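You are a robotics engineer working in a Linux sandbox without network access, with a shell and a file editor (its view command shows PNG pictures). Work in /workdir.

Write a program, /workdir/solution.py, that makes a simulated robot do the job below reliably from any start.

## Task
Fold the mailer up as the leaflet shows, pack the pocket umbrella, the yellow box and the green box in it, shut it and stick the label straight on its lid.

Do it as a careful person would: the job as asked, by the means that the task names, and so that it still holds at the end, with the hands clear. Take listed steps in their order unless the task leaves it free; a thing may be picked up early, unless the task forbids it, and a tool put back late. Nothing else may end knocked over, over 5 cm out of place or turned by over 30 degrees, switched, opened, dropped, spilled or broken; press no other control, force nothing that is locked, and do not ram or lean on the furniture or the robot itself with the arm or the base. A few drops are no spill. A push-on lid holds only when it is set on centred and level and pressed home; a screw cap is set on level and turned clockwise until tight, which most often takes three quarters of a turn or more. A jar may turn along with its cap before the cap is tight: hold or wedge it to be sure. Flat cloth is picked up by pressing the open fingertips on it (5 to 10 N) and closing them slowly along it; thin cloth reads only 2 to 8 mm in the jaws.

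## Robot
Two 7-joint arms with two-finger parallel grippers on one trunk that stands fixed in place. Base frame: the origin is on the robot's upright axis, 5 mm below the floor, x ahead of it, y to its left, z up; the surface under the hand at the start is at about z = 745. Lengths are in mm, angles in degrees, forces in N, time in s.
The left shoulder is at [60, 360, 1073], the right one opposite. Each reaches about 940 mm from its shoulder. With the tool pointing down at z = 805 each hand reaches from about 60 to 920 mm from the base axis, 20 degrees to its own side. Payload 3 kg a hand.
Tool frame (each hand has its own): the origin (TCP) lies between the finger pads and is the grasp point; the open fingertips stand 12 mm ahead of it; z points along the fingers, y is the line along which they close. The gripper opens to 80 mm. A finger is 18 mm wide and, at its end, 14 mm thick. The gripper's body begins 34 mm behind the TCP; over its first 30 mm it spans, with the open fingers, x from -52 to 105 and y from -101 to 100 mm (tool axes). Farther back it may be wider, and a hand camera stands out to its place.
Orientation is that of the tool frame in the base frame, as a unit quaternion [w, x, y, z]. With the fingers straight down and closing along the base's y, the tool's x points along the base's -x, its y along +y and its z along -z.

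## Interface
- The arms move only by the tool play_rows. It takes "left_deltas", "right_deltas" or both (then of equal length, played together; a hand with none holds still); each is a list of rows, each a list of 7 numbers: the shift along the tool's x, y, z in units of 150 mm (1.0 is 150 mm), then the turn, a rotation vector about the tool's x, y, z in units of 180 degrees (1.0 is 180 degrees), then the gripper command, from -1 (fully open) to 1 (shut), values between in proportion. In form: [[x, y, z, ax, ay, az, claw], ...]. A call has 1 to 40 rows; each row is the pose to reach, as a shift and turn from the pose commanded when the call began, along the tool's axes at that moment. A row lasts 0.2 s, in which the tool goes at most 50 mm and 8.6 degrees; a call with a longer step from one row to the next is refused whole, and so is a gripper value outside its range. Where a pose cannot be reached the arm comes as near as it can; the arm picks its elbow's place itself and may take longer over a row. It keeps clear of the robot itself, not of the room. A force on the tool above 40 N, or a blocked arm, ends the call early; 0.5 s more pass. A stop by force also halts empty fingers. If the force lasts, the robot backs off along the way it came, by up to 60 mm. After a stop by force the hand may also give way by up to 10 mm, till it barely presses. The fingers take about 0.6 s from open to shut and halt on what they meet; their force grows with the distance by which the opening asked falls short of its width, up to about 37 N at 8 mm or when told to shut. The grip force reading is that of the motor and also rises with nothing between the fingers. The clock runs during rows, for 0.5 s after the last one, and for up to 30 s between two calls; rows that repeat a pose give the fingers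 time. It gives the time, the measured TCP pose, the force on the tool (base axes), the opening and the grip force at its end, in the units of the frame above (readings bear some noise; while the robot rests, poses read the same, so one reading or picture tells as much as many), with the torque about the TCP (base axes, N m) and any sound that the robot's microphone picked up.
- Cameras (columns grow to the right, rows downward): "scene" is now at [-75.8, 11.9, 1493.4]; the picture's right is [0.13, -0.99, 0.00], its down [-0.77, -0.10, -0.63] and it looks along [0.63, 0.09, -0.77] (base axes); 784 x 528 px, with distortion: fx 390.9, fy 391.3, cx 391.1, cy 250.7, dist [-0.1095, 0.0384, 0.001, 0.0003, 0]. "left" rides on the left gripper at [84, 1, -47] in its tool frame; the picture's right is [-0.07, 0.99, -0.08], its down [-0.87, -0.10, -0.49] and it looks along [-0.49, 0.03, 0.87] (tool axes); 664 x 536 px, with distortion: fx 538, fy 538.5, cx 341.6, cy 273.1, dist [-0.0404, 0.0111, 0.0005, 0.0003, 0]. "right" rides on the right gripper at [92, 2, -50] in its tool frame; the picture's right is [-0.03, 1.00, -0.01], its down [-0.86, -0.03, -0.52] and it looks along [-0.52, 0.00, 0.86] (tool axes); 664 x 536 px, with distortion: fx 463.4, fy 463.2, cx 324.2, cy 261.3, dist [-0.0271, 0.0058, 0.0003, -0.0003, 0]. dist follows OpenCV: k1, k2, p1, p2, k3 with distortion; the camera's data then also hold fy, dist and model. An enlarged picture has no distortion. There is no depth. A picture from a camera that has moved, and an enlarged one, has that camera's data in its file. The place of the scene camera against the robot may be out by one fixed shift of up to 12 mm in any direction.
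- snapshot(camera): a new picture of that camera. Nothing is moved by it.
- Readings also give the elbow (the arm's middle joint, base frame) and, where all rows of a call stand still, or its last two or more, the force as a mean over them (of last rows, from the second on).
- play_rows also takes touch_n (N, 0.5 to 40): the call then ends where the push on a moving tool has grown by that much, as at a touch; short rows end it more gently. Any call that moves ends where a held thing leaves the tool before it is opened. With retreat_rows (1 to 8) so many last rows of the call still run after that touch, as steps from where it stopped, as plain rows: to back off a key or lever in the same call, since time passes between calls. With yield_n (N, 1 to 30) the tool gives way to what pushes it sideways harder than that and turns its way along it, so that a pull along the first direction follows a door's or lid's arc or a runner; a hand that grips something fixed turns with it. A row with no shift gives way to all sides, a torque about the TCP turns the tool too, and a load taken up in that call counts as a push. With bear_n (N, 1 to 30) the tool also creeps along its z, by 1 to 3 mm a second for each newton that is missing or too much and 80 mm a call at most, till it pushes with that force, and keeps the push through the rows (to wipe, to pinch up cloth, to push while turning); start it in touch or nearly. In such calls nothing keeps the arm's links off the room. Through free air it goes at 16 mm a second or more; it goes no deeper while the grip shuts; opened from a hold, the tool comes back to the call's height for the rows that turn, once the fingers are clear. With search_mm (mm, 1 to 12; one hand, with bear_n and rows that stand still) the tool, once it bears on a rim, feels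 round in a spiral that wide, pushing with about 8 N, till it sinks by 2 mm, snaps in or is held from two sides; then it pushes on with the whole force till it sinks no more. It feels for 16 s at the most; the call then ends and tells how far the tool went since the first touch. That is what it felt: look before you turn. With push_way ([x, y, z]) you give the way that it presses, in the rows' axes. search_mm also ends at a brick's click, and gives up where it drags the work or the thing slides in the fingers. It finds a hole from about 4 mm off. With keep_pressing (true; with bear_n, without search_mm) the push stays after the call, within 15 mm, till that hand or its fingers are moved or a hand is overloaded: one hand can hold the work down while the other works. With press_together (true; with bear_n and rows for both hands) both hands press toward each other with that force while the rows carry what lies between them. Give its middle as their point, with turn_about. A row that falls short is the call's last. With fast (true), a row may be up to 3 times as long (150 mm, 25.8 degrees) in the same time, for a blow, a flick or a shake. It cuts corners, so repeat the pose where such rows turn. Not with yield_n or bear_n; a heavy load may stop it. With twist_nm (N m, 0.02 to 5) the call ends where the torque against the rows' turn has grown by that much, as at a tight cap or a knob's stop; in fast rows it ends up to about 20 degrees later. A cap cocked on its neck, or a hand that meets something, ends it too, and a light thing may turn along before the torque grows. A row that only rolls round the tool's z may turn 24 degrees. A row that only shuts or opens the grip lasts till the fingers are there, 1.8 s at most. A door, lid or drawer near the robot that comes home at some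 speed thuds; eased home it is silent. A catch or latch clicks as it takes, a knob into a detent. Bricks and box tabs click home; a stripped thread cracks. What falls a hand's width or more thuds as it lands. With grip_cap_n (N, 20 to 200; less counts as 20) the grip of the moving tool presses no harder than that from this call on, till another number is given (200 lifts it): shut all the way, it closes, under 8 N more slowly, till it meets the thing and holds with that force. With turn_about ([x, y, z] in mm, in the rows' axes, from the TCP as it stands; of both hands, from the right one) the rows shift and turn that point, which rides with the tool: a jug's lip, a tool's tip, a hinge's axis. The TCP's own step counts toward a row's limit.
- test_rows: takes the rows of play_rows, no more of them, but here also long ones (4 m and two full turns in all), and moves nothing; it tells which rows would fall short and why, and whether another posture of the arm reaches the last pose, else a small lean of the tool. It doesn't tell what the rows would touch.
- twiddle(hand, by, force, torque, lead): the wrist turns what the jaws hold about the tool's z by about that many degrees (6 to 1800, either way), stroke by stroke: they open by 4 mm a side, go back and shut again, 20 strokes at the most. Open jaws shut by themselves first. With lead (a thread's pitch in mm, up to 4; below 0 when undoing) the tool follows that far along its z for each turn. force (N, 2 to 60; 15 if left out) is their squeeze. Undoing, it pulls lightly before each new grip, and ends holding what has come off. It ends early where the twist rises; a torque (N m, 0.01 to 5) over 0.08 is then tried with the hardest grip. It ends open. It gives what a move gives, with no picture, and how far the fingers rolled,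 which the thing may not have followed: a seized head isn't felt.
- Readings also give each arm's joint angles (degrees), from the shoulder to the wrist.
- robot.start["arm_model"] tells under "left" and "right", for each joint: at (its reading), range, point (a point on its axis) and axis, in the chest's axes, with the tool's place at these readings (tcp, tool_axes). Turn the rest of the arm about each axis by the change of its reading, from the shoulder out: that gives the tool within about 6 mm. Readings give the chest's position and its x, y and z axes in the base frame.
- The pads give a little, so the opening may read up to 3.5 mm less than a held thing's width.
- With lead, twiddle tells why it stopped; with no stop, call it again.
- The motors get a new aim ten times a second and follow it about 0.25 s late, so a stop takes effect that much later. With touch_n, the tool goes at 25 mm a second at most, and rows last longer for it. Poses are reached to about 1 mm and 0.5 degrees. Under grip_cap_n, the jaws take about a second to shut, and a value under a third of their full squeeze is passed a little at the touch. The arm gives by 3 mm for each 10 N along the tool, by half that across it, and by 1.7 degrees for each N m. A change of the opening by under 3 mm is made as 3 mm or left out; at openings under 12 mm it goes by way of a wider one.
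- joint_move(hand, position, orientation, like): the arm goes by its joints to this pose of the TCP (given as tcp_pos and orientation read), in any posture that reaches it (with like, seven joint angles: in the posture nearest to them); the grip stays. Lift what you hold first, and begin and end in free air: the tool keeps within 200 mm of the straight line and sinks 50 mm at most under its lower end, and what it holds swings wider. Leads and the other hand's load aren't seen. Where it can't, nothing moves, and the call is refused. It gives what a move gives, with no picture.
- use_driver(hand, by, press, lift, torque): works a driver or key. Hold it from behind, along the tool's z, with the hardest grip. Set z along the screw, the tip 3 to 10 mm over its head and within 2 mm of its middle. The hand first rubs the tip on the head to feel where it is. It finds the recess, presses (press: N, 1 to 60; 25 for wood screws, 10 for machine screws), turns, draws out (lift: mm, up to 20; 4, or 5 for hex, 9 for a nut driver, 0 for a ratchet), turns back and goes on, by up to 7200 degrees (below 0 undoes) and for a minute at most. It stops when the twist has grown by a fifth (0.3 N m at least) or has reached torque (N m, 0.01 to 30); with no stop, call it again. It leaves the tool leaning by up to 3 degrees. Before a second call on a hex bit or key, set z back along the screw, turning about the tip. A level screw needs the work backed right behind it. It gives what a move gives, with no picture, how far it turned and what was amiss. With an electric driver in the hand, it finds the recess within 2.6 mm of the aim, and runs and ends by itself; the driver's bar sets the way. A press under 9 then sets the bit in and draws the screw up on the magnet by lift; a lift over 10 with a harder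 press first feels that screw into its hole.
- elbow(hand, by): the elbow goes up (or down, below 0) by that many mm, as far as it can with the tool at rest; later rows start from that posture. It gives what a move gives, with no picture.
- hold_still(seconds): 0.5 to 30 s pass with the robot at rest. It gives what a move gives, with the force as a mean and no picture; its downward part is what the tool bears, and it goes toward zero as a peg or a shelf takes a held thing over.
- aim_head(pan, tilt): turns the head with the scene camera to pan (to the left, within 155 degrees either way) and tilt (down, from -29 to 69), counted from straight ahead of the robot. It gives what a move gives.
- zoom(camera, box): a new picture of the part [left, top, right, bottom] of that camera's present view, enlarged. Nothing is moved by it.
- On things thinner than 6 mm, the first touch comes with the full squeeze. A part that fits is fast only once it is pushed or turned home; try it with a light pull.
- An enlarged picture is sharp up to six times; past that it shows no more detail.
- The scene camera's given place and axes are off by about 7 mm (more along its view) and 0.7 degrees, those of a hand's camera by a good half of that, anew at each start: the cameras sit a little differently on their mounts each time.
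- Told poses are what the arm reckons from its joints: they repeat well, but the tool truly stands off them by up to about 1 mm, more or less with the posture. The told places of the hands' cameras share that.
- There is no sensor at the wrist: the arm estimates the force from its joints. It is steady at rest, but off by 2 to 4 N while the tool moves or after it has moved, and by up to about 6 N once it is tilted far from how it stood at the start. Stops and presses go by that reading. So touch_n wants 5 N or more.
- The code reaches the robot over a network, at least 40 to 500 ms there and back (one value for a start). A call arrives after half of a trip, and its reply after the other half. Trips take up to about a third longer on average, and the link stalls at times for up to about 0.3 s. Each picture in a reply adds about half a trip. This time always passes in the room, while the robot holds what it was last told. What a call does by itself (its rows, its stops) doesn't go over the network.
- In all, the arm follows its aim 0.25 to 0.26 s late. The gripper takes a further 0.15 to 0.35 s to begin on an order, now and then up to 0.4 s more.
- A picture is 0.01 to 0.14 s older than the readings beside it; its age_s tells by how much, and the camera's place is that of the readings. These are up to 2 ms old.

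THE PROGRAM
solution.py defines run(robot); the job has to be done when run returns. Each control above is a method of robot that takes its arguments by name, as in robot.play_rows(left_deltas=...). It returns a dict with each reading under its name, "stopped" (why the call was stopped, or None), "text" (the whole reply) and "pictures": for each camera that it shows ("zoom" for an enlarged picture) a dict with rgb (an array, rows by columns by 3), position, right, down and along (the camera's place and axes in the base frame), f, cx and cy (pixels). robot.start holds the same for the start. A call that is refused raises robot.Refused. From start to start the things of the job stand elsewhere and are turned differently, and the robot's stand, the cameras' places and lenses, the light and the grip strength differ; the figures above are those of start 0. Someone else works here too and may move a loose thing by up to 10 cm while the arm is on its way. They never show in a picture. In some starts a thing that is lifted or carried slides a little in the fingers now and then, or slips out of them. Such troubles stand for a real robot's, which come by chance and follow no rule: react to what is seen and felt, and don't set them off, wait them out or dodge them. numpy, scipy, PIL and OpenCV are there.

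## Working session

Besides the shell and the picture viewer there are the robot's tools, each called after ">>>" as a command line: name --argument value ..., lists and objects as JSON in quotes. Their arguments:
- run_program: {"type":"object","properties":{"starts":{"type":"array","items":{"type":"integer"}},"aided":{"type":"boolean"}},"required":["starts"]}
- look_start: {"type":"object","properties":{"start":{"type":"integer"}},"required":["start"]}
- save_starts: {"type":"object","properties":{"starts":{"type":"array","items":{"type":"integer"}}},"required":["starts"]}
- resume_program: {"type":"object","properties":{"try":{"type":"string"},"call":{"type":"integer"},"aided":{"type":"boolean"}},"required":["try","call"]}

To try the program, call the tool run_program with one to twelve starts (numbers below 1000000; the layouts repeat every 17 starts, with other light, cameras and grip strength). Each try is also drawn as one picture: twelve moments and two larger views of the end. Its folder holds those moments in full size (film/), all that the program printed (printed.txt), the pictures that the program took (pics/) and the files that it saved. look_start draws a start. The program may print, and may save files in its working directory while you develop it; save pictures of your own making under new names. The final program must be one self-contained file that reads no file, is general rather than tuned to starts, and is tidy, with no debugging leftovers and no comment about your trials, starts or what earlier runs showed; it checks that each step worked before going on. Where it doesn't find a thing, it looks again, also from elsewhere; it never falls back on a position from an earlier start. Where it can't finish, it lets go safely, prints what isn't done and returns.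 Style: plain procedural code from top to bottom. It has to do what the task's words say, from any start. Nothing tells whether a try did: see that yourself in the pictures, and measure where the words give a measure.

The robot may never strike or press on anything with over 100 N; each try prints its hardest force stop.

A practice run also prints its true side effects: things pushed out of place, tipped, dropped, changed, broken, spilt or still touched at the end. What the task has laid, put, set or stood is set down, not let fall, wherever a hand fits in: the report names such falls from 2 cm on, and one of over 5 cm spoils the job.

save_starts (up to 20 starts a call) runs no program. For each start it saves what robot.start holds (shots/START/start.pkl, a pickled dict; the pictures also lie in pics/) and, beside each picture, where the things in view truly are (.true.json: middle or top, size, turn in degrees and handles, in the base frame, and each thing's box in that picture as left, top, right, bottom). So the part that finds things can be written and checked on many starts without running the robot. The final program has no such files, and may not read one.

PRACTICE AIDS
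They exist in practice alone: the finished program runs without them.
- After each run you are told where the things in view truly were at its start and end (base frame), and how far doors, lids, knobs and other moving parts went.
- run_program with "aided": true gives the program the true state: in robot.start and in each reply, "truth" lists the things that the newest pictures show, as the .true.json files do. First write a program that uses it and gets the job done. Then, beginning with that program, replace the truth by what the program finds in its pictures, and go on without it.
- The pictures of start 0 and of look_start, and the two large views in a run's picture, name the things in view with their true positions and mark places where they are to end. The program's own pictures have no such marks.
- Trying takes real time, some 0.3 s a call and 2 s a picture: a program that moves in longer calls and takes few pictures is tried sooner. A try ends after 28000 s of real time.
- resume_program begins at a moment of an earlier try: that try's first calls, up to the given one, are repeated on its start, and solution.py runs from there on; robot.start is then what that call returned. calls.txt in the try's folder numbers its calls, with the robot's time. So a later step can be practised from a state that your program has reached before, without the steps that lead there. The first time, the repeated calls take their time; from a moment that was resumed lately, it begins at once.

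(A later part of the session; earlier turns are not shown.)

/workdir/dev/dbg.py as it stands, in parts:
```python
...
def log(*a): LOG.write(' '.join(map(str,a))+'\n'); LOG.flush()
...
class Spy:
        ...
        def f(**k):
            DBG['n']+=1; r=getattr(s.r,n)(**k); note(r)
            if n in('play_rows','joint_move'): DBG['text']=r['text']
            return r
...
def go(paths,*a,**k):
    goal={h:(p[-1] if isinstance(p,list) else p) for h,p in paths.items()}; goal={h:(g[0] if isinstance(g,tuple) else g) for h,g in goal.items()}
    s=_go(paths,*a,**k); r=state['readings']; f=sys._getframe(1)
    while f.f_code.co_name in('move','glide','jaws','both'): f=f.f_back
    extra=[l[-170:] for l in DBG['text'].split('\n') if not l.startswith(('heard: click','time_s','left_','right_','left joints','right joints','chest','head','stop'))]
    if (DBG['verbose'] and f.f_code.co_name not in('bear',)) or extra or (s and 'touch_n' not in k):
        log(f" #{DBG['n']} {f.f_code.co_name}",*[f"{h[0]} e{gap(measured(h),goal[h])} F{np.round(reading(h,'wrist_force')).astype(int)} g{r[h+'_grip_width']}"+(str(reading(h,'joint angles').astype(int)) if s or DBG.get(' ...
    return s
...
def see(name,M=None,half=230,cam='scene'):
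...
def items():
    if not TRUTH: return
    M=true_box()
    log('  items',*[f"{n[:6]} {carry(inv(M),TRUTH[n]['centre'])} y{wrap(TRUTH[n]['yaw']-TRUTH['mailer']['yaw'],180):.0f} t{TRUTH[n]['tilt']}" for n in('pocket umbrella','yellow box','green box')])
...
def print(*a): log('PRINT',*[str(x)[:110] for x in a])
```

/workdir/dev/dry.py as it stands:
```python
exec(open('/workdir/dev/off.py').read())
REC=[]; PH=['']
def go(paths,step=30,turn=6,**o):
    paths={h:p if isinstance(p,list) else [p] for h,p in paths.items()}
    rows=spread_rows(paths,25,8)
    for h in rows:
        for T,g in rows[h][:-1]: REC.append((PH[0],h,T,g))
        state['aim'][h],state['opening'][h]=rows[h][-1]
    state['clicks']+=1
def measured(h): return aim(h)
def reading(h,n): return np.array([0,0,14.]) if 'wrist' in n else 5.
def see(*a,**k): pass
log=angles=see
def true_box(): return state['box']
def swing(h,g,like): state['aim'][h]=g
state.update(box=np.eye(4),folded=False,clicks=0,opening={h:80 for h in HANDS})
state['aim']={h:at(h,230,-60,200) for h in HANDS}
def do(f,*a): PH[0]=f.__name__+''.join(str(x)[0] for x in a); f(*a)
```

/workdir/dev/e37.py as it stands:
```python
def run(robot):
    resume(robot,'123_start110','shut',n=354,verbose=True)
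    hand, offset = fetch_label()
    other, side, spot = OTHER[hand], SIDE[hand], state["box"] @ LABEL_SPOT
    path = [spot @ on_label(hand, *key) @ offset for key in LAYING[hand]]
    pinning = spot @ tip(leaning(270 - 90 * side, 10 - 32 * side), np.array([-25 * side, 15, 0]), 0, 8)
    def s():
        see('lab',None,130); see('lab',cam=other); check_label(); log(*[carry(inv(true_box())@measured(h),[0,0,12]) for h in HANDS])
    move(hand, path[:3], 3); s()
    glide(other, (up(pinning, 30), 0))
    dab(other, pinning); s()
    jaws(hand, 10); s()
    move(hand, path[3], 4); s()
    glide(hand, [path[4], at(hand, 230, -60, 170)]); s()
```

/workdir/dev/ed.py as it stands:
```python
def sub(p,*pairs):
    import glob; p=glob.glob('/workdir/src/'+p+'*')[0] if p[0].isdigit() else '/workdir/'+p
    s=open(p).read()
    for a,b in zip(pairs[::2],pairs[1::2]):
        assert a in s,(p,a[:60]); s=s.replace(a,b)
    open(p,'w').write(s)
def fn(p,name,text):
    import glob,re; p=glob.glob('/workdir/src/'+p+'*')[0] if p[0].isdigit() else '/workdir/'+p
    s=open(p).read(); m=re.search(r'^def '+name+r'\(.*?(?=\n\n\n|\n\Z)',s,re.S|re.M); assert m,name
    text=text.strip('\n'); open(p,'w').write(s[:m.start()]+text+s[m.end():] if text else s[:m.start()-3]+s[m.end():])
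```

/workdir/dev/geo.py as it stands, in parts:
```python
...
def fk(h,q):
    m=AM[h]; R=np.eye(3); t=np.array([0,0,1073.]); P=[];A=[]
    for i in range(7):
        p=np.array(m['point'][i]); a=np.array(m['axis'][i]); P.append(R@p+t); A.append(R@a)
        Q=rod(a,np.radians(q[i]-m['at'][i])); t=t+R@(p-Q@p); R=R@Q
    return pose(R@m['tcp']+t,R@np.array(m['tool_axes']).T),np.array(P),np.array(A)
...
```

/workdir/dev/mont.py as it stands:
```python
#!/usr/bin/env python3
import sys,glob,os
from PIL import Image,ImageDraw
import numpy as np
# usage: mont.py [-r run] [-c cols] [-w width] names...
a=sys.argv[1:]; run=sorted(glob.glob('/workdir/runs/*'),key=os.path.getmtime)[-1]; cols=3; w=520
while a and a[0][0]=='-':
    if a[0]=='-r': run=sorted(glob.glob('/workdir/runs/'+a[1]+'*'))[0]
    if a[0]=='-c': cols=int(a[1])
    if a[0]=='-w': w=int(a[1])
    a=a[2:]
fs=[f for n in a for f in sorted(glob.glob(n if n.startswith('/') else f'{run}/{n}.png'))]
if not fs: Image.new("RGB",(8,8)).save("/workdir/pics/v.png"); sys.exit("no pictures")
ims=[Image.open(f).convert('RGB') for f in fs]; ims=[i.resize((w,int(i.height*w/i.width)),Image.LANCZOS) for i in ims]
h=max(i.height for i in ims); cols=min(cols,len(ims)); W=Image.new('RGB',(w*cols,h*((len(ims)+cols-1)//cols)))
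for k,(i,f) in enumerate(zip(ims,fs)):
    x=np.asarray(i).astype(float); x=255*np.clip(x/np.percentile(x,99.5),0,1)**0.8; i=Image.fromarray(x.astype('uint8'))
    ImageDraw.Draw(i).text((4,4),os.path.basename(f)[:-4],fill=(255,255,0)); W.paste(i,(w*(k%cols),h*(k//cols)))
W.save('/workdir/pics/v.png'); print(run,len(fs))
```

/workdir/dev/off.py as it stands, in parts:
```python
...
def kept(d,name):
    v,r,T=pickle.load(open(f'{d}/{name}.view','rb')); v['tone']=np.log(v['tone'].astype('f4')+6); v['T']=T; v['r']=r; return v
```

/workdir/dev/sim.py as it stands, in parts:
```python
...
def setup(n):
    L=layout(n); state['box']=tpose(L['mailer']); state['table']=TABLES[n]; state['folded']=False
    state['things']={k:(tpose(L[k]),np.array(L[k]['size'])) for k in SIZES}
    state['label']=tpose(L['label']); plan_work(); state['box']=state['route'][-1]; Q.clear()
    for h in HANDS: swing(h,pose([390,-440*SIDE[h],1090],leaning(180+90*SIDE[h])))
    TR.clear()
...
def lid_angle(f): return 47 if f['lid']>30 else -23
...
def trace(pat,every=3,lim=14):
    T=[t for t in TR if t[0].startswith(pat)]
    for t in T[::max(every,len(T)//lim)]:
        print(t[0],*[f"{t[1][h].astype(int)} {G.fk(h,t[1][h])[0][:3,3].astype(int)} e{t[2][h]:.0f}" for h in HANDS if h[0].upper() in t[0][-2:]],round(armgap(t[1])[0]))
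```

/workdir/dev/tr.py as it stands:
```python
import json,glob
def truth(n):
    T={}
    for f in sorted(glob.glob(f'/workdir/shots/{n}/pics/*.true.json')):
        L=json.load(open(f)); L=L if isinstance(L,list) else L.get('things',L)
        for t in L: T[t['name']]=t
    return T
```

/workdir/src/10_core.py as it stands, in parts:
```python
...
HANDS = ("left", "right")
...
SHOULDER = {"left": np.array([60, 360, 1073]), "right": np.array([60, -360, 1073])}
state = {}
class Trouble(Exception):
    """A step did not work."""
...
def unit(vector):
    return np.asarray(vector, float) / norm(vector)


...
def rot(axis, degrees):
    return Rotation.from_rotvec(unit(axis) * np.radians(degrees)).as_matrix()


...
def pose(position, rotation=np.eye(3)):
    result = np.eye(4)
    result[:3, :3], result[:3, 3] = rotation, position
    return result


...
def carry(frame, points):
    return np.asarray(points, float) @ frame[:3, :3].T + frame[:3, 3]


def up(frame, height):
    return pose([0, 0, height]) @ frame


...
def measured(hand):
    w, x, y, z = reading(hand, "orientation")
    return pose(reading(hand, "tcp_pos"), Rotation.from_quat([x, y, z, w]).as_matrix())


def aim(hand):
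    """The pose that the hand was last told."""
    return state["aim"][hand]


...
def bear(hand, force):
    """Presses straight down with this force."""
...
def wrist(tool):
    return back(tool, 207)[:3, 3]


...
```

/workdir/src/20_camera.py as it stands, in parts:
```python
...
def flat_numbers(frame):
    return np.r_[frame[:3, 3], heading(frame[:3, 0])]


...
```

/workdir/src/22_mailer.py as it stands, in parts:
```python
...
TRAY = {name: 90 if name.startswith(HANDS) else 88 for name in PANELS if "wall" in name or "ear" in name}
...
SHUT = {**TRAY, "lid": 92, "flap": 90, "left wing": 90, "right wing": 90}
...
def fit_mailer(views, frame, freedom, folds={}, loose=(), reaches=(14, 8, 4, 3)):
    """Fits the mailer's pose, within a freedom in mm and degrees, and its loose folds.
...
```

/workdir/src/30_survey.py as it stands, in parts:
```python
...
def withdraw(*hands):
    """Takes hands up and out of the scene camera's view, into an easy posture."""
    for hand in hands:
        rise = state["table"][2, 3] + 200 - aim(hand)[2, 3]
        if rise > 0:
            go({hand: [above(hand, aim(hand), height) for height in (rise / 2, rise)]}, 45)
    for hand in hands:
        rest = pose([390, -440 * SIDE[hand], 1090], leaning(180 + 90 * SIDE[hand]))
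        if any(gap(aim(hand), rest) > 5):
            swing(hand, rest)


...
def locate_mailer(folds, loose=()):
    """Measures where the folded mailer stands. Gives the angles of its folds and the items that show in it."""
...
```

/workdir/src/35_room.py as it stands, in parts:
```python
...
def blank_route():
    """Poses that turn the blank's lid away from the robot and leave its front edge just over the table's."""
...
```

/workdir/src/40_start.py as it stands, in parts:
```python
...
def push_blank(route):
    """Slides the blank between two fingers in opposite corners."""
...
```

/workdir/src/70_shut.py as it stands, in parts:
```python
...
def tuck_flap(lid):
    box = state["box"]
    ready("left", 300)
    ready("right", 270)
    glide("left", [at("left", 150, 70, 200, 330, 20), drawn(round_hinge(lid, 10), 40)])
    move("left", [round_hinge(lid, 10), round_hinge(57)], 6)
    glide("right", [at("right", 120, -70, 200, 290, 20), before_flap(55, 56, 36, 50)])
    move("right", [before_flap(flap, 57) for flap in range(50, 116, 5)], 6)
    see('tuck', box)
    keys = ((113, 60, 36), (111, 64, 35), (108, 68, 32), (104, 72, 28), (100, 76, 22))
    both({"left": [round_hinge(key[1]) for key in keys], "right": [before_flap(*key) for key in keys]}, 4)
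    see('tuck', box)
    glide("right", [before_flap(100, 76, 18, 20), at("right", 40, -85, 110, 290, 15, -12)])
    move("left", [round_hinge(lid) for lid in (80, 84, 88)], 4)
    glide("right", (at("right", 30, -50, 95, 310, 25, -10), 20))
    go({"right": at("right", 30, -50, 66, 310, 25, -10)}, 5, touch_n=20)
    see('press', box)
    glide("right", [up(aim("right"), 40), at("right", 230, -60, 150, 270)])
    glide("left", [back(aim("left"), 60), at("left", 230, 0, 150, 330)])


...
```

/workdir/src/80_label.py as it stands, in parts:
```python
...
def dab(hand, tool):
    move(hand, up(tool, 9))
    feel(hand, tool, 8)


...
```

>>> resume_program --try "123_start110" --call 354 --aided true

```text
start 110: the program ran to its end; ended at 771 s after 34 calls; force stops 0; side effects: um label is still touched; picture: runs/124_start110/film.png
truly, at the start (base frame, mm): mailer middle [424.0, -41.0, 732.0], turned -76.0 degrees; pocket umbrella middle [516.0, 371.0, 743.0], turned 130.0 degrees; mailer inside top [428.0, -40.0, 734.0], turned -76.0 degrees; yellow box middle [290.0, 270.0, 741.0], turned -67.0 degrees; green box middle [353.0, -289.0, 742.0], turned 146.0 degrees; label middle [626.0, -342.0, 806.0], turned -96.0 degrees; label feeder middle [664.0, -346.0, 768.0], turned -96.0 degrees; mailer right inner wall middle [473.0, -232.0, 732.0], turned to 0.0 degrees (shut 90.0, open 0.0); mailer right wall top middle [465.0, -201.0, 732.0], turned to 0.0 degrees (shut 90.0, open 0.0); mailer right outer wall middle [457.0, -170.0, 732.0], turned to 0.0 degrees (shut 90.0, open 0.0); mailer right back ear middle [542.0, -143.0, 732.0], turned to 0.0 degrees (shut 90.0, open 0.0); mailer left lid wing middle [572.0, 113.0, 732.0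], turned to 0.0 degrees (shut 90.0, open 0.0); mailer right front ear middle [369.0, -186.0, 732.0], turned to -0.0 degrees (shut 90.0, open 0.0); mailer right lid wing middle [627.0, -107.0, 732.0], turned to 0.0 degrees (shut 90.0, open 0.0); mailer left back ear middle [480.0, 104.0, 732.0], turned to 0.0 degrees (shut 90.0, open 0.0); mailer tuck flap middle [681.0, 24.0, 732.0], turned to -0.0 degrees (shut 90.0, open 0.0)
truly, at the end (base frame, mm): mailer middle [516.0, 1.0, 732.0], turned -90.0 degrees; label middle [517.0, -25.0, 790.0], turned -92.0 degrees; mailer lid middle [516.0, 1.0, 788.0], turned to 91.3 degrees (shut 90.0, open 0.0); mailer back wall middle [577.0, 1.0, 761.0], turned to 90.9 degrees (shut 90.0, open 0.0); mailer tuck flap middle [457.0, 2.0, 760.0], turned to 88.3 degrees (shut 90.0, open 0.0); mailer front wall middle [454.0, 2.0, 761.0], turned to 89.3 degrees (shut 90.0, open 0.0); mailer right lid wing middle [515.0, -91.0, 766.0], turned to 88.9 degrees (shut 90.0, open 0.0); mailer right wall top middle [515.0, -99.0, 790.0], turned to 90.5 degrees (shut 90.0, open 0.0); mailer left lid wing middle [516.0, 94.0, 766.0], turned to 88.9 degrees (shut 90.0, open 0.0); mailer right inner wall middle [515.0, -95.0, 762.0], turned to 88.8 degrees (shut 90.0, open 0.0); mailer left wall top middle [516.0, 102.0, 790.0], turned to 89.3 degrees (shut 90.0, open 0.0); mailer left inner wall middle [516.0, 98.0, 762.0], turned to 90.0 degrees (shut 90.0, open 0.0); mailer right outer wall middle [515.0, -102.0, 761.0], turned to 89.5 degrees (shut 90.0, open 0.0); mailer left outer wall middle [516.0, 105.0, 761.0], turned to 89.5 degrees (shut 90.0, open 0.0); mailer right front ear middle [480.0, -98.0, 760.0], turned to 89.5 degrees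 (shut 90.0, open 0.0); mailer left front ear middle [482.0, 102.0, 760.0], turned to 89.5 degrees (shut 90.0, open 0.0)
truly, parts that move: mailer right inner wall turns from 90 (shut) to 0 (open) degrees: 0 at the start, 0 to 107.5 on the way, 88.8 at the end; mailer right wall top turns from 90 (shut) to 0 (open) degrees: 0 at the start, 0 to 99.2 on the way, 90.5 at the end; mailer right outer wall turns from 90 (shut) to 0 (open) degrees: 0 at the start, -0.1 to 90.5 on the way, 89.5 at the end; mailer right back ear turns from 90 (shut) to 0 (open) degrees: 0 at the start, 0 to 154.9 on the way, 89.5 at the end; mailer left lid wing turns from 90 (shut) to 0 (open) degrees: 0 at the start, -0.8 to 119.9 on the way, 88.9 at the end; mailer right front ear turns from 90 (shut) to 0 (open) degrees: -0 at the start, -0 to 161.2 on the way, 89.5 at the end; mailer right lid wing turns from 90 (shut) to 0 (open) degrees: 0 at the start, 0 to 120.2 on the way, 88.9 at the end; mailer left back ear turns from 90 (shut) to 0 (open) degrees: 0 at the start, 0 to 156.8 on the way, 89.5 at the end
```

```bash
cd /workdir && T=45 W=160 dev/lg | grep -v " pic "; python3 dev/mont.py -c 4 -w 390 /workdir/runs/124_*/*lab0.png
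```

```text
/workdir/runs/124_start110
 #360 peel_label r e[0.4 0.1] F[ 0 -1  1] g80.0  
#361 label on box [344. 111.  75.  -6.] 0 [805.0, 806.0] 0.9 err [-0.6  0.5  1.1  0. ]
 #362 peel_label r e[1.1 0.2] F[-1 -2  1] g29.8  
 #363 peel_label r e[1.  0.2] F[-1 -2  1] g29.8  
 #364 peel_label r e[1.8 0.5] F[-2 -1  4] g0.2  
 #365 peel_label r e[0.5 0.4] F[ 0 -1 -1] g0.2  
 #366 peel_label r e[0.3 0.4] F[-2 -1 -1] g0.2  
 #367 fetch_label r e[2.4 0.4] F[-1 -1  2] g0.2  
 #369 fetch_label l e[0.8 0.1] F[ 1  2 -2] g79.8  
held 0.64 [-0.7 -0.8  0.   2.1]
 #371 run r e[2.5 0.3] F[-2  0  2] g0.2  
#374 label on box [25.  2. 70. -3.] 19 [788.0, 813.0]
[-55.3   1.4 139.5] [ 38.8 -36.4  72.6]
 #375 run l e[1.  0.3] F[0 0 0] g0.0  
 #376 dab l e[1.1 0.3] F[0 0 0] g0.0  
 #377 feel l e[25.6  0.3] F[0 0 1] g0.0[ 20  31  16 123  36  16 -90] stopped in row 8 (left hand): the force on the too 
#379 label on box [25.  2. 70. -3.] 24 [788.0, 813.0]
[ 7.9 15.7 63.6] [ 37.9 -36.4  72.8]
 #380 run r e[0.1 0. ] F[0 0 1] g10.2  
#382 label on box [25.  2. 68. -3.] 20 [788.0, 809.0]
[ 8.  15.6 63.6] [ 37.8 -36.4  72.8]
 #383 run r e[0.3 0.4] F[-1  1  1] g10.2  
#385 label on box [27.  2. 59. -2.] 2 [788.0, 792.0]
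[ 8.  15.5 63.4] [ 64.9 -37.7  76.8]
 #386 run r e[0.5 0.1] F[1 1 1] g10.2  
#388 label on box [26.  1. 59. -2.] 2 [788.0, 792.0]
[ 7.  14.5 63.4] [229.3 -62.1 158.4]
/workdir/runs/124_start110 10
```

View /workdir/pics/v.png

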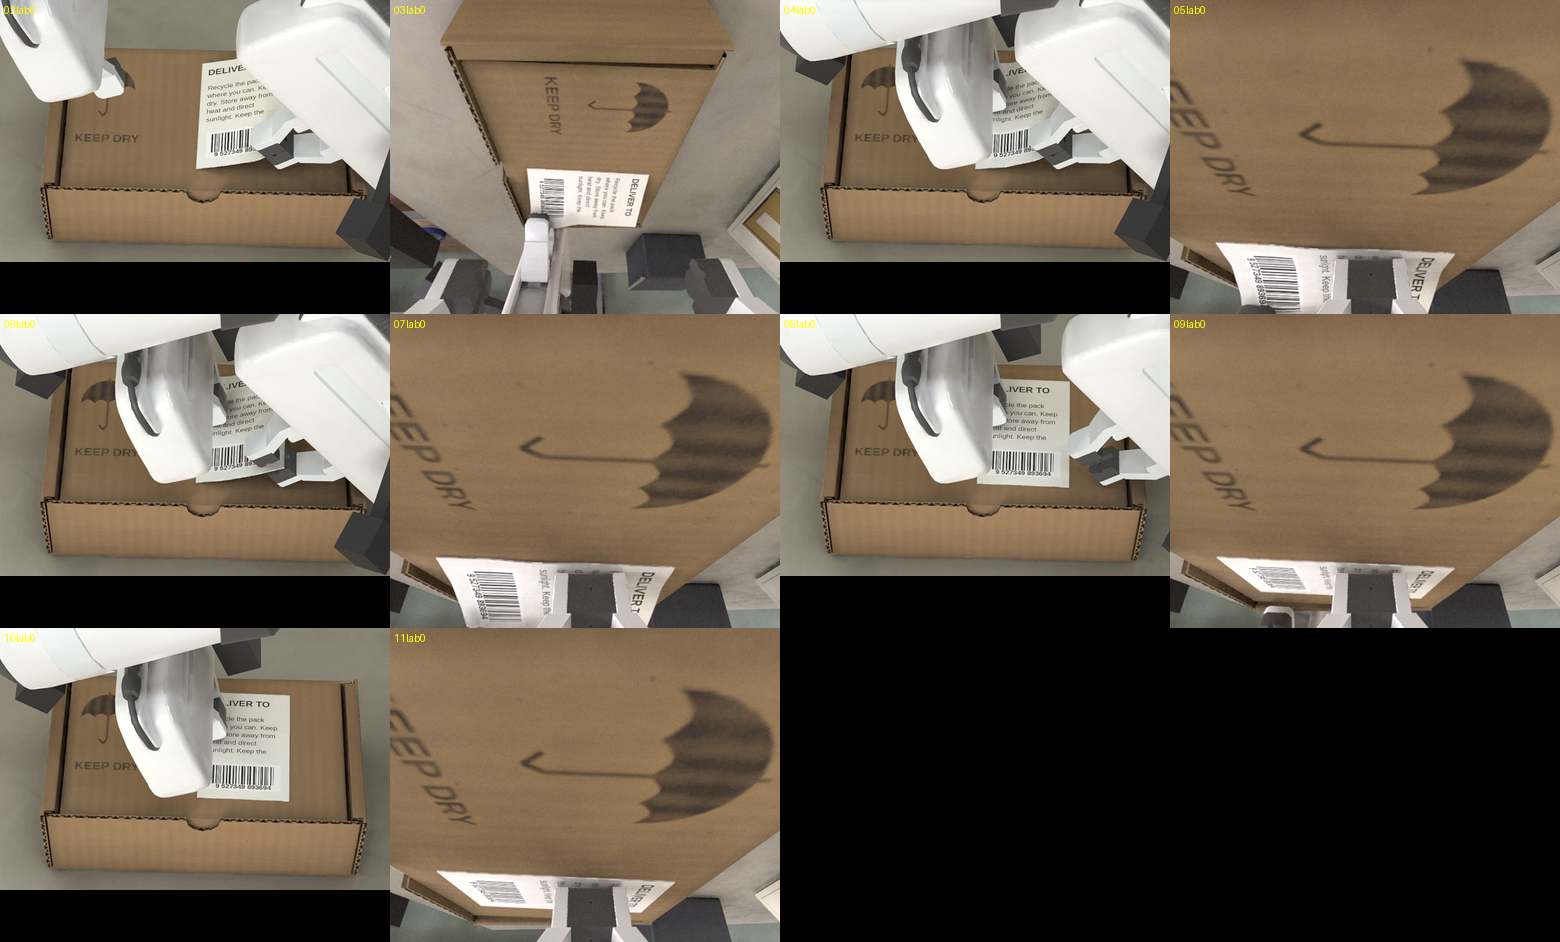

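```bash
cd /workdir && python3 - <<'E'
exec(open('/workdir/dev/ed.py').read())
sub('80','''    dab(other, pinning)
''','''    dab(other, pinning)
    bear(other, 12)
''')
E
cd dev; grep -h withdraw ../runs/1[12]*/log.txt | cut -c1-420; cat sim.py; cat t33.py; python3 - <<'E'
exec(open('off.py').read())
for q in ([0,6,17,174,-40,4,-26],[18,27,-20,133,-163,-32,101]):
    print(G.fk('left',np.array(q,float))[0].round(2))
E
```

```text
 #94 withdraw l e[158.9  30.1] F[ 0  0 -2] g0.0[  -7    5   19  173  -54    1 -106] r e[126.3   0.4] F[0 1 1] g0.0[ 44  19 -11 136   9  24  17] out of reach ['left hand out of reach, approached as far as the arm can: row 1 (row 1: joint 4 at its end (1 is at the shoulder); short by 32.0 mm and 6.0 degrees)']
 #95 withdraw l e[135.8  10.6] F[ 1 -1  0] g0.0[  19   27  -20  133 -164  -32  103] out of reach ['left hand out of reach, approached as far as the arm can: row 1 (row 1: joint 5, 6 at its end (1 is at the shoulder); short by 4.0 mm and 1.0 degrees)']
 #93 withdraw l e[135.5  21.2] F[ 0  0 -1] g0.0[  50   23  -24  141 -163  -32  108] out of reach ['left hand out of reach, approached as far as the arm can: row 2 (row 2: joint 5, 6 at its end (1 is at the shoulder); short by 8.0 mm and 3.0 degrees)']
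 #86 withdraw l e[135.7  10.3] F[ 2 -1  1] g0.0[  19   27  -20  133 -163  -32  102] out of reach ['left hand out of reach, approached as far as the arm can: row 1 (row 1: joint 5, 6 at its end (1 is at the shoulder); short by 4.0 mm and 1.0 degrees)']
 #93 withdraw l e[168.4  29.2] F[ 0  0 -2] g0.0[  0   6  17 174 -40   4 -26] out of reach ['left hand out of reach, approached as far as the arm can: row 1 (row 1: joint 4 at its end (1 is at the shoulder); short by 16.0 mm and 5.0 degrees)']
 #84 withdraw l e[137.2  10.4] F[ 0 -1  2] g0.0[  18   27  -20  133 -163  -32  101] out of reach ['left hand out of reach, approached as far as the arm can: row 1 (row 1: joint 5, 6 at its end (1 is at the shoulder); short by 4.0 mm and 1.0 degrees)']
# offline arm posture simulation of the src steps
exec(open('/workdir/dev/dry.py').read())
Q={}; TR=[]
def swing(h,g,swivel=0):
    like=np.array([SIDE[h]*heading(g[:3,3]-SHOULDER[h]),0,0,140,swivel,40,-45-SIDE[h]*twist(h,g)-swivel])
    q,e=G.ik(h,g,like,80)
    for k in range(25): q,e=G.ik(h,g,q+0.3*(like-q),30)
    if h in Q:
        A=G.fk(h,Q[h])[0]
        for t in (.2,.4,.6,.8):
            p=Q[h]*(1-t)+q*t; TR.append(('swing'+h[0].upper(),{**Q,h:p},{k:0 for k in HANDS},state['box']))
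    Q[h]=q; state['aim'][h]=g
def go(paths,step=30,turn=6,**o):
    paths={h:p if isinstance(p,list) else [p] for h,p in paths.items()}
    rows=spread_rows(paths,30,8); f=sys._getframe(1)
    while f.f_code.co_name in('move','glide','jaws','both'): f=f.f_back
    for i in range(len(next(iter(rows.values())))-1):
        E={h:0 for h in HANDS}
        for h in rows: Q[h],E[h]=G.ik(h,rows[h][i][0],Q[h],12)
        TR.append((f.f_code.co_name+''.join(h[0] for h in paths).upper(),dict(Q),E,state['box']))
    for h in rows: state['aim'][h],state['opening'][h]=rows[h][-1]
    state['clicks']+=1
    return 'touch' if o.get('touch_n') and f.f_code.co_name=='feel' else None
def raise_elbow(h):
    q=Q[h]
    for k in range(25): q,e=G.ik(h,aim(h),q-0.3*q[2]*np.eye(7)[2],30)
    Q[h]=q
keep=check_box=check_item=check_label=items=see
TABLES=pickle.load(open('/workdir/dev/tables.pkl','rb'))
def setup(n):
    L=layout(n); state['box']=tpose(L['mailer']); state['table']=TABLES[n]; state['folded']=False
    state['things']={k:(tpose(L[k]),np.array(L[k]['size'])) for k in SIZES}
    state['label']=tpose(L['label']); plan_work(); state['box']=state['route'][-1]; Q.clear()
    for h in HANDS: swing(h,pose([390,-440*SIDE[h],1090],leaning(180+90*SIDE[h])))
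    TR.clear()
def spheres(h,q):
    F,P,A=G.fk(h,q); w=P[4]; y=A[5]*SIDE[h]; z=A[4]*np.sign(A[4]@(w-P[3])); t=lambda d:F[:3,3]-d*F[:3,2]
    S=[(w+85*y,48),(w+90*y-60*z,40),(w+70*y-130*z,35),(w+30*y-190*z,50),(w-230*z,60),(w-300*z,60),(P[3]+50*A[3],62),(P[3]-50*A[3],62),(w,55),(t(240),48),(t(207),50),(t(160),46),(t(125),46)]
    return np.array([s[0] for s in S]),np.array([s[1] for s in S]),F
def armgap(Q):
    (a,r,F),(b,s,H)=spheres('left',Q['left']),spheres('right',Q['right']); d=norm(a[:,None]-b,axis=2)-r[:,None]-s
    hp=lambda T:carry(T,np.r_[HAND_POINTS,[(x,y,-100) for x in(-22,22) for y in(-101,-50,0,50,101)]])
    return d.min(),min((norm(hp(F)[:,None]-b,axis=2)-s).min(),(norm(hp(H)[:,None]-a,axis=2)-r).min())
def report(lim=30):
    out={}
    def bad(k,v,l):
        if v<l: out[k]=int(min(v,out.get(k,999)))
    for name,Q,E,M in TR:
        a,b=armgap(Q); bad(name+' gap',a,lim); bad(name+' hgap',b,10)
        for h in HANDS:
            lo,hi=np.array(G.AM[h]['range']).T; m=np.minimum(Q[h]-lo,hi-Q[h])
            if h[0].upper() in name[-2:]: bad(f'{name} {h[0]}j{m.argmin()+1}',m.min(),6); bad(f'{name} {h[0]}err',-E[h],-2)
    return out
def locate_mailer(f,l=()):
    return {**f,'lid':-23},({} if f is SHUT else dict(IN))
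def lid_angle(f): return 47 if f['lid']>30 else -23
IN={}; _pu,_pb=pack_umbrella,pack_box
def pack_umbrella(h): _pu(h); IN['pocket umbrella']=0
def pack_box(h,n,s): _pb(h,n,s); IN[n]=s
def find(n,h=0): return state['things'][n]
def fit_thing(v,n,e=None): return state['things'][n]
look=look_at=see; lies_there=lambda v,n:True
def label_on_feeder(v,f): return state['label'],1
def fit_label(v,f,fr): return f,1
def jaws(h,o,**k):
    state['opening'][h]=o; f=sys._getframe(1)
    if f.f_code.co_name=='take': l=f.f_locals; return state['things'][l['name']][1][0 if len(l['way'])>1 else 1]
    return 3
def whole(n):
    IN.clear(); setup(n); B=state['box']; state['box']=state['route'][0]; clear_room()
    for k in range(5):
        withdraw(*HANDS); r=blank_route(); push_blank(r); r=plan_stroke(r)[0]; state['box']=r[-1]
        if gap(B,r[-1])[1]<3: break
    withdraw(*HANDS)
    for f in (raise_walls,fold_all_ears,fold_right_side,fold_left_side,pack,shut,lay_label,press_label): f()
def score():
    g=min(armgap(t[1])[0] for t in TR); lo,hi=np.array(G.AM['left']['range']).T
    m=np.min([np.minimum(t[1][h]-np.array(G.AM[h]['range'])[:,0],np.array(G.AM[h]['range'])[:,1]-t[1][h]) for t in TR for h in HANDS],0); e=max(max(t[2].values()) for t in TR)
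    return g,m.min(),m.argmin()+1,e
def trial(f,M):
    state['box']=flat_pose(M[0],M[1],745,M[2]); Q.clear()
    for h in HANDS: swing(h,at(h,300,-30,200,270))
    TR.clear(); f(); g,m,j,e=score(); return f"{g:3.0f}/{m:2.0f}j{j}"+('E' if e>2 else ' ')
PL=[(490,0,-90),(530,0,-90),(573,0,-90),(520,90,-90),(496,200,-100)]
def trace(pat,every=3,lim=14):
    T=[t for t in TR if t[0].startswith(pat)]
    for t in T[::max(every,len(T)//lim)]:
        print(t[0],*[f"{t[1][h].astype(int)} {G.fk(h,t[1][h])[0][:3,3].astype(int)} e{t[2][h]:.0f}" for h in HANDS if h[0].upper() in t[0][-2:]],round(armgap(t[1])[0]))
exec(open('sim.py').read())
print(G.AM['right']['range'])
for n in [int(a) for a in sys.argv[1:]] or range(17):
    setup(n); B=state['box']; state['box']=state['route'][0]; s=''
    for k in range(5):
        withdraw(*HANDS); TR.clear(); R=blank_route(); r,st=plan_stroke(R); push_blank(R); state['box']=r[-1]
        s+=f" | {len(r)}/{len(R)} c{st['right'][0]} q{st['left'][1]}{st['right'][1]} clr{hand_clearance([f@in_corner(*st['right']) for f in r],['label feeder']):.0f} {report(15)}"
        if gap(B,r[-1])[1]<3: break
    print(n,s)
[[ -0.1   1.   -0.  287.8]
 [  1.    0.1   0.  232.2]
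 [  0.   -0.   -1.  784.8]
 [  0.    0.    0.    1. ]]
[[ -0.5   0.9  -0.2 370.9]
 [  0.9   0.5  -0.  347.4]
 [  0.1  -0.1  -1.  805.5]
 [  0.    0.    0.    1. ]]
```

```bash
cd /workdir && python3 - <<'E'
exec(open('/workdir/dev/ed.py').read())
sub('30','''        rise = state["table"][2, 3] + 200 - aim(hand)[2, 3]
        if rise > 0:
            go({hand: [above(hand, aim(hand), height) for height in (rise / 2, rise)]}, 45)
''','''        rise = state["table"][2, 3] + 200 - aim(hand)[2, 3]
        if rise > 0:
            outward, lack = crowding(hand, aim(hand))
            go({hand: pose(rise * Z + min(lack, rise) * outward) @ aim(hand)}, 40)
''')
fn('10','above','''
def crowding(hand, tool):
    """The level direction from the shoulder to the wrist, and by how much the wrist is too near to rise straight up."""
    outward = (wrist(tool) - SHOULDER[hand]) * [1, 1, 0]
    return unit(outward), max(380 - norm(outward), 0)


def above(hand, tool, height):
    """A pose higher up; close to the shoulder it leans outward, to stay in reach."""
    outward, lack = crowding(hand, tool)
    return pose(tool[:3, 3] + height * Z, rot(np.cross(Z, outward), min(lack / 3.5, height / 3, 30)) @ tool[:3, :3])
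''')
sub('dev/t33.py',"push_blank(R); state","push_blank(R); withdraw(*HANDS); state")
E
cd dev; time python3 t33.py 6 11 8 9 10 | cut -c1-400
```

```text
[[-164.0, 164.0], [-99.0, 99.0], [-164.0, 164.0], [6.0, 174.0], [-164.0, 164.0], [-33.0, 179.0], [-209.0, 119.0]]
6  | 19/19 c[1 1] q23 clr50 {'push_blankLR lj4': 1, 'withdrawL lj4': 2}
11  | 19/24 c[ 1 -1] q22 clr17 {'push_blankLR lj4': 1, 'push_blankLR lj6': 1, 'withdrawL lj6': 1, 'withdrawL lj5': 1, 'withdrawL lerr': -73} | 12/12 c[ 1 -1] q20 clr19 {'push_blankLR lj4': 5}
8  | 9/9 c[ 1 -1] q20 clr50 {}
9  | 11/11 c[ 1 -1] q20 clr50 {}
10  | 12/12 c[1 1] q20 clr50 {'push_blankLR lj4': 1, 'withdrawL lj4': 1}
real	0m4.385s
user	0m3.791s
sys	0m0.286s
```

```bash
cd /workdir/dev; python3 - <<'E'
exec(open('sim.py').read())
for n in (11,6):
    setup(n); state['box']=state['route'][0]; print(flat_numbers(state['table']))
    withdraw(*HANDS); TR.clear(); R=blank_route(); push_blank(R); withdraw(*HANDS)
    trace('push_blank',2,16); 
    T=[t for t in TR if t[0]=='swingL'][-4:]
    for t in T: print(G.fk('left',t[1]['left'])[0][:3,3])
E
```

```text
[226.5 155.7 741.    5. ]
push_blankLR [ 23  -9   0 165   0  49  21] [293 257 859] e0 [36 45  0 82  0 52 38] [640  74 859] e0 88
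push_blankLR [ 23  -2   0 171   0  26  21] [293 257 809] e0 [36 50  0 81  0 48 38] [640  74 809] e0 123
push_blankLR [  1   8   9 173 -40   4  49] [293 257 773] e0 [36 54  0 80  0 45 38] [640  74 773] e0 160
push_blankLR [ 50  23 -40 168 -67 -15  77] [294 256 754] e0 [36 56  0 78  0 44 38] [639  75 754] e0 177
push_blankLR [ 46  21 -36 166 -70 -13  79] [300 250 754] e0 [37 56  0 79  0 44 39] [633  81 754] e0 161
push_blankLR [ 46  21 -36 166 -70 -13  79] [300 250 754] e0 [37 56  0 79  0 44 39] [633  81 754] e0 161
push_blankLR [ 46  21 -36 166 -70 -13  79] [300 250 754] e0 [37 56  0 79  0 44 39] [633  81 754] e0 161
push_blankLR [ 49  23 -41 166 -72 -16  71] [298 260 754] e0 [38 48 -1 94  1 36 46] [602  43 754] e0 172
push_blankLR [ 48  25 -42 164 -77 -17  66] [307 270 754] e0 [ 38  43  -3 105   4  31  52] [574  10 754] e0 181
push_blankLR [ 45  27 -45 162 -83 -19  57] [319 296 754] e0 [ 41  39  -4 113   6  27  60] [544  -1 754] e0 194
push_blankLR [ 43  29 -48 160 -85 -21  47] [328 322 754] e0 [ 45  36  -6 120   9  23  69] [505  -6 754] e0 211
push_blankLR [ 42  31 -49 159 -87 -23  38] [333 335 754] e0 [ 49  32  -7 129  11  19  77] [457 -16 754] e0 221
push_blankLR [ 39  33 -51 157 -90 -25  29] [343 357 754] e0 [ 55  29  -8 134  14  16  88] [413  -9 754] e0 211
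push_blankLR [ 41  35 -50 151 -97 -27  33] [364 343 754] e0 [ 58  26  -8 141  18  12  95] [377 -29 754] e0 201
push_blankLR [  42   35  -52  150 -101  -27   35] [365 347 762] e0 [ 58  24  -9 143  18  13  95] [376 -33 762] e0 204
[505.3 301.9 941.8]
[ 575.   358.4 1023.1]
[ 557.   449.  1077.4]
[ 475.3  487.  1090.3]
[293.3  20.  750.    7. ]
push_blankLR [ 55   9   0 140   0  29  30] [331 -38 868] e0 [ 25  47   0  77   0  55 -39] [726 -39 868] e0 84
push_blankLR [ 55  17   0 140   0  22  30] [331 -38 818] e0 [ 25  52   0  76   0  51 -39] [726 -39 818] e0 96
push_blankLR [ 55  25   0 138   0  16  30] [331 -38 771] e0 [ 25  57   0  74   0  48 -39] [726 -39 771] e0 106
push_blankLR [ 54  26   0 137   0  15  29] [341 -35 763] e0 [ 25  56   0  77   0  45 -39] [716 -43 763] e0 107
push_blankLR [ 54  25   0 139   0  14  29] [340 -26 763] e0 [ 26  56   0  76   0  46 -38] [715 -34 763] e0 107
push_blankLR [ 53  24   0 142   0  13  27] [337  -8 763] e0 [ 27  58   0  74   0  47 -37] [713 -16 763] e0 108
push_blankLR [ 52  23   0 145  -1  11  25] [324   5 763] e0 [ 27  54   0  81   0  43 -33] [698 -29 763] e0 118
push_blankLR [ 50  19   1 154  -4   6  18] [297  44 763] e0 [ 29  48  -2  93   2  38 -26] [663 -44 763] e0 135
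push_blankLR [ 48  17   1 158  -8   3  12] [286  69 763] e0 [ 30  43  -3 103   4  33 -20] [635 -70 763] e0 141
push_blankLR [ 45  16   0 163 -12   0   4] [283 103 763] e0 [ 32  39  -5 110   6  29 -13] [608 -85 763] e0 148
push_blankLR [ 41  15  -2 166 -19  -2  -4] [288 142 763] e0 [ 34  36  -6 116   8  26  -6] [582 -91 763] e0 159
push_blankLR [ 35  14  -6 168 -25  -3 -15] [302 180 763] e0 [ 37  34  -8 121  11  24   0] [559 -93 763] e0 170
push_blankLR [ 38  14 -14 172 -30  -6 -23] [292 212 763] e0 [ 41  30  -9 130  13  19   9] [507 -95 763] e0 181
push_blankLR [ 42  14 -24 173 -43  -8 -21] [286 229 763] e0 [ 43  28  -9 134  15  17  13] [483 -96 763] e0 192
push_blankLR [-43   7  61 173 -36  12 -28] [285 230 791] e0 [ 45  24 -11 136  13  20  15] [484 -97 791] e0 180
[344.8 252.  866.3]
[344.9 337.9 854.4]
[366.9 403.9 906.3]
[388.2 434.4 995.5]
```

```bash
cd /workdir/dev; cat > t52.py <<'E'
exec(open('off.py').read())
from multiprocessing import Pool
H=[{**TRAY,"flap":57,"left wing":50,"right wing":50,"lid":l} for l in (-25,0,20)]+[{**SHUT,"flap":57,"lid":l} for l in (45,65)]+[SHUT]
def one(f):
    v=kept(*f[:-5].rsplit('/',1)); T=v['T']; A={k[7:]:x['now'] for k,x in T.items() if 'now' in x}
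    if A.get('tuck flap',0)<20: return
    out=[fit_mailer([v],v['state']['box'],[15,15,0,0,0,5],h,['lid'],(25,14,8,4,3)) for h in H]
    return f"{f[14:-12]} {A.get('lid')} "+' '.join(f"{o[1]['lid']:4.0f}:{o[2]:.2f}" for o in out)
with Pool(8) as p:
    for s in p.map(one,sorted(glob.glob('/workdir/runs/12[13]_*/*locate0.view'))):
        if s: print(s)
E
nproc; time python3 t52.py
```

```text
2
121_start11/09 -25.9  -25:0.68  -25:0.68  -23:0.66   55:0.45   69:0.50   92:0.52
121_start11/10 38.9  -23:0.44  -23:0.43   17:0.45   43:0.64   43:0.66   43:0.65
121_start11/11 91.1  -22:0.52   -4:0.48   19:0.37   46:0.50   72:0.52  136:0.61
121_start16/10 -25.3  -24:0.71  -24:0.71  -24:0.71   47:0.54   49:0.50   92:0.54
121_start16/11 40.1  -12:0.52  -29:0.48   45:0.69   45:0.59   52:0.58   44:0.60
121_start16/12 91.3  -13:0.55  -27:0.51   20:0.46   45:0.62  139:0.67  135:0.65
123_start102/11 -22.5  -22:0.73  -22:0.73  -12:0.60   47:0.59   49:0.52   92:0.57
123_start102/12 40.5  -41:0.52  -10:0.63   53:0.56   45:0.62   53:0.61   46:0.69
123_start102/13 91.3   -9:0.60   -9:0.58   20:0.50   46:0.63  140:0.70  136:0.68
123_start106/11 -21.2  -20:0.65  -20:0.65  -20:0.65   48:0.45   65:0.48   93:0.51
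123_start106/12 40.3  -67:0.44   -2:0.48   22:0.41   45:0.65   45:0.65   45:0.64
123_start106/13 91.1  -72:0.39   -2:0.50   46:0.37   46:0.39   83:0.54  135:0.60
123_start108/12 -23.2  -22:0.72  -22:0.72  -22:0.71   48:0.54   49:0.51   92:0.55
123_start108/13 40.2  -49:0.47    4:0.48    4:0.48   45:0.55   47:0.44   44:0.48
123_start108/14 91.1  -45:0.50    6:0.49    6:0.49   46:0.60  140:0.65  136:0.62
123_start110/11 -24.1  -22:0.69  -22:0.70  -22:0.70   47:0.53   48:0.55   92:0.56
123_start110/12 41.0  -11:0.52  -27:0.50   -1:0.50   45:0.70   50:0.69   78:0.74
123_start110/13 91.2  -10:0.53  -25:0.51   -1:0.49   45:0.62  137:0.61  136:0.66
123_start112/11 -19.8  -19:0.71  -19:0.71  -10:0.62   48:0.56   49:0.51   94:0.56
123_start112/12 40.5  -15:0.52  -23:0.50   17:0.49   45:0.58   50:0.45   45:0.60
123_start112/13 91.1  -13:0.54  -22:0.54   19:0.50   47:0.62   84:0.58  137:0.66
123_start113/11 -25.6  -24:0.69  -24:0.69  -24:0.69   65:0.50   69:0.51   92:0.53
123_start113/12 41.2  -28:0.45   -0:0.43   16:0.44   45:0.54   45:0.54  134:0.56
123_start113/13 91.2  -27:0.52   14:0.35   14:0.34   45:0.52   72:0.51  134:0.63
real	0m34.531s
user	1m1.418s
sys	0m0.798s
```

```bash
cd /workdir && python3 - <<'E'
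exec(open('/workdir/dev/ed.py').read())
sub('70','''    withdraw(*HANDS)
    tuck_flap(lid_angle({**SHUT, "lid": 45, "flap": 57}))
    withdraw(*HANDS)
    if locate_mailer(SHUT)[1]:
        raise Trouble("the lid did not stay shut")
''','''    withdraw(*HANDS)
    for attempt in range(3):
        tuck_flap(lid_angle({**SHUT, "lid": 45, "flap": 57}))
        withdraw(*HANDS)
        if not locate_mailer(SHUT)[1]:
            return
    raise Trouble("the lid did not stay shut")
''','''    see('press', box)
''','''    see('press', box); log('press', carry(inv(box), measured('right')[:3, 3]), state['readings']['stopped'] is not None)
''')
E
dev/mk e28
```

```text
(no output)
```

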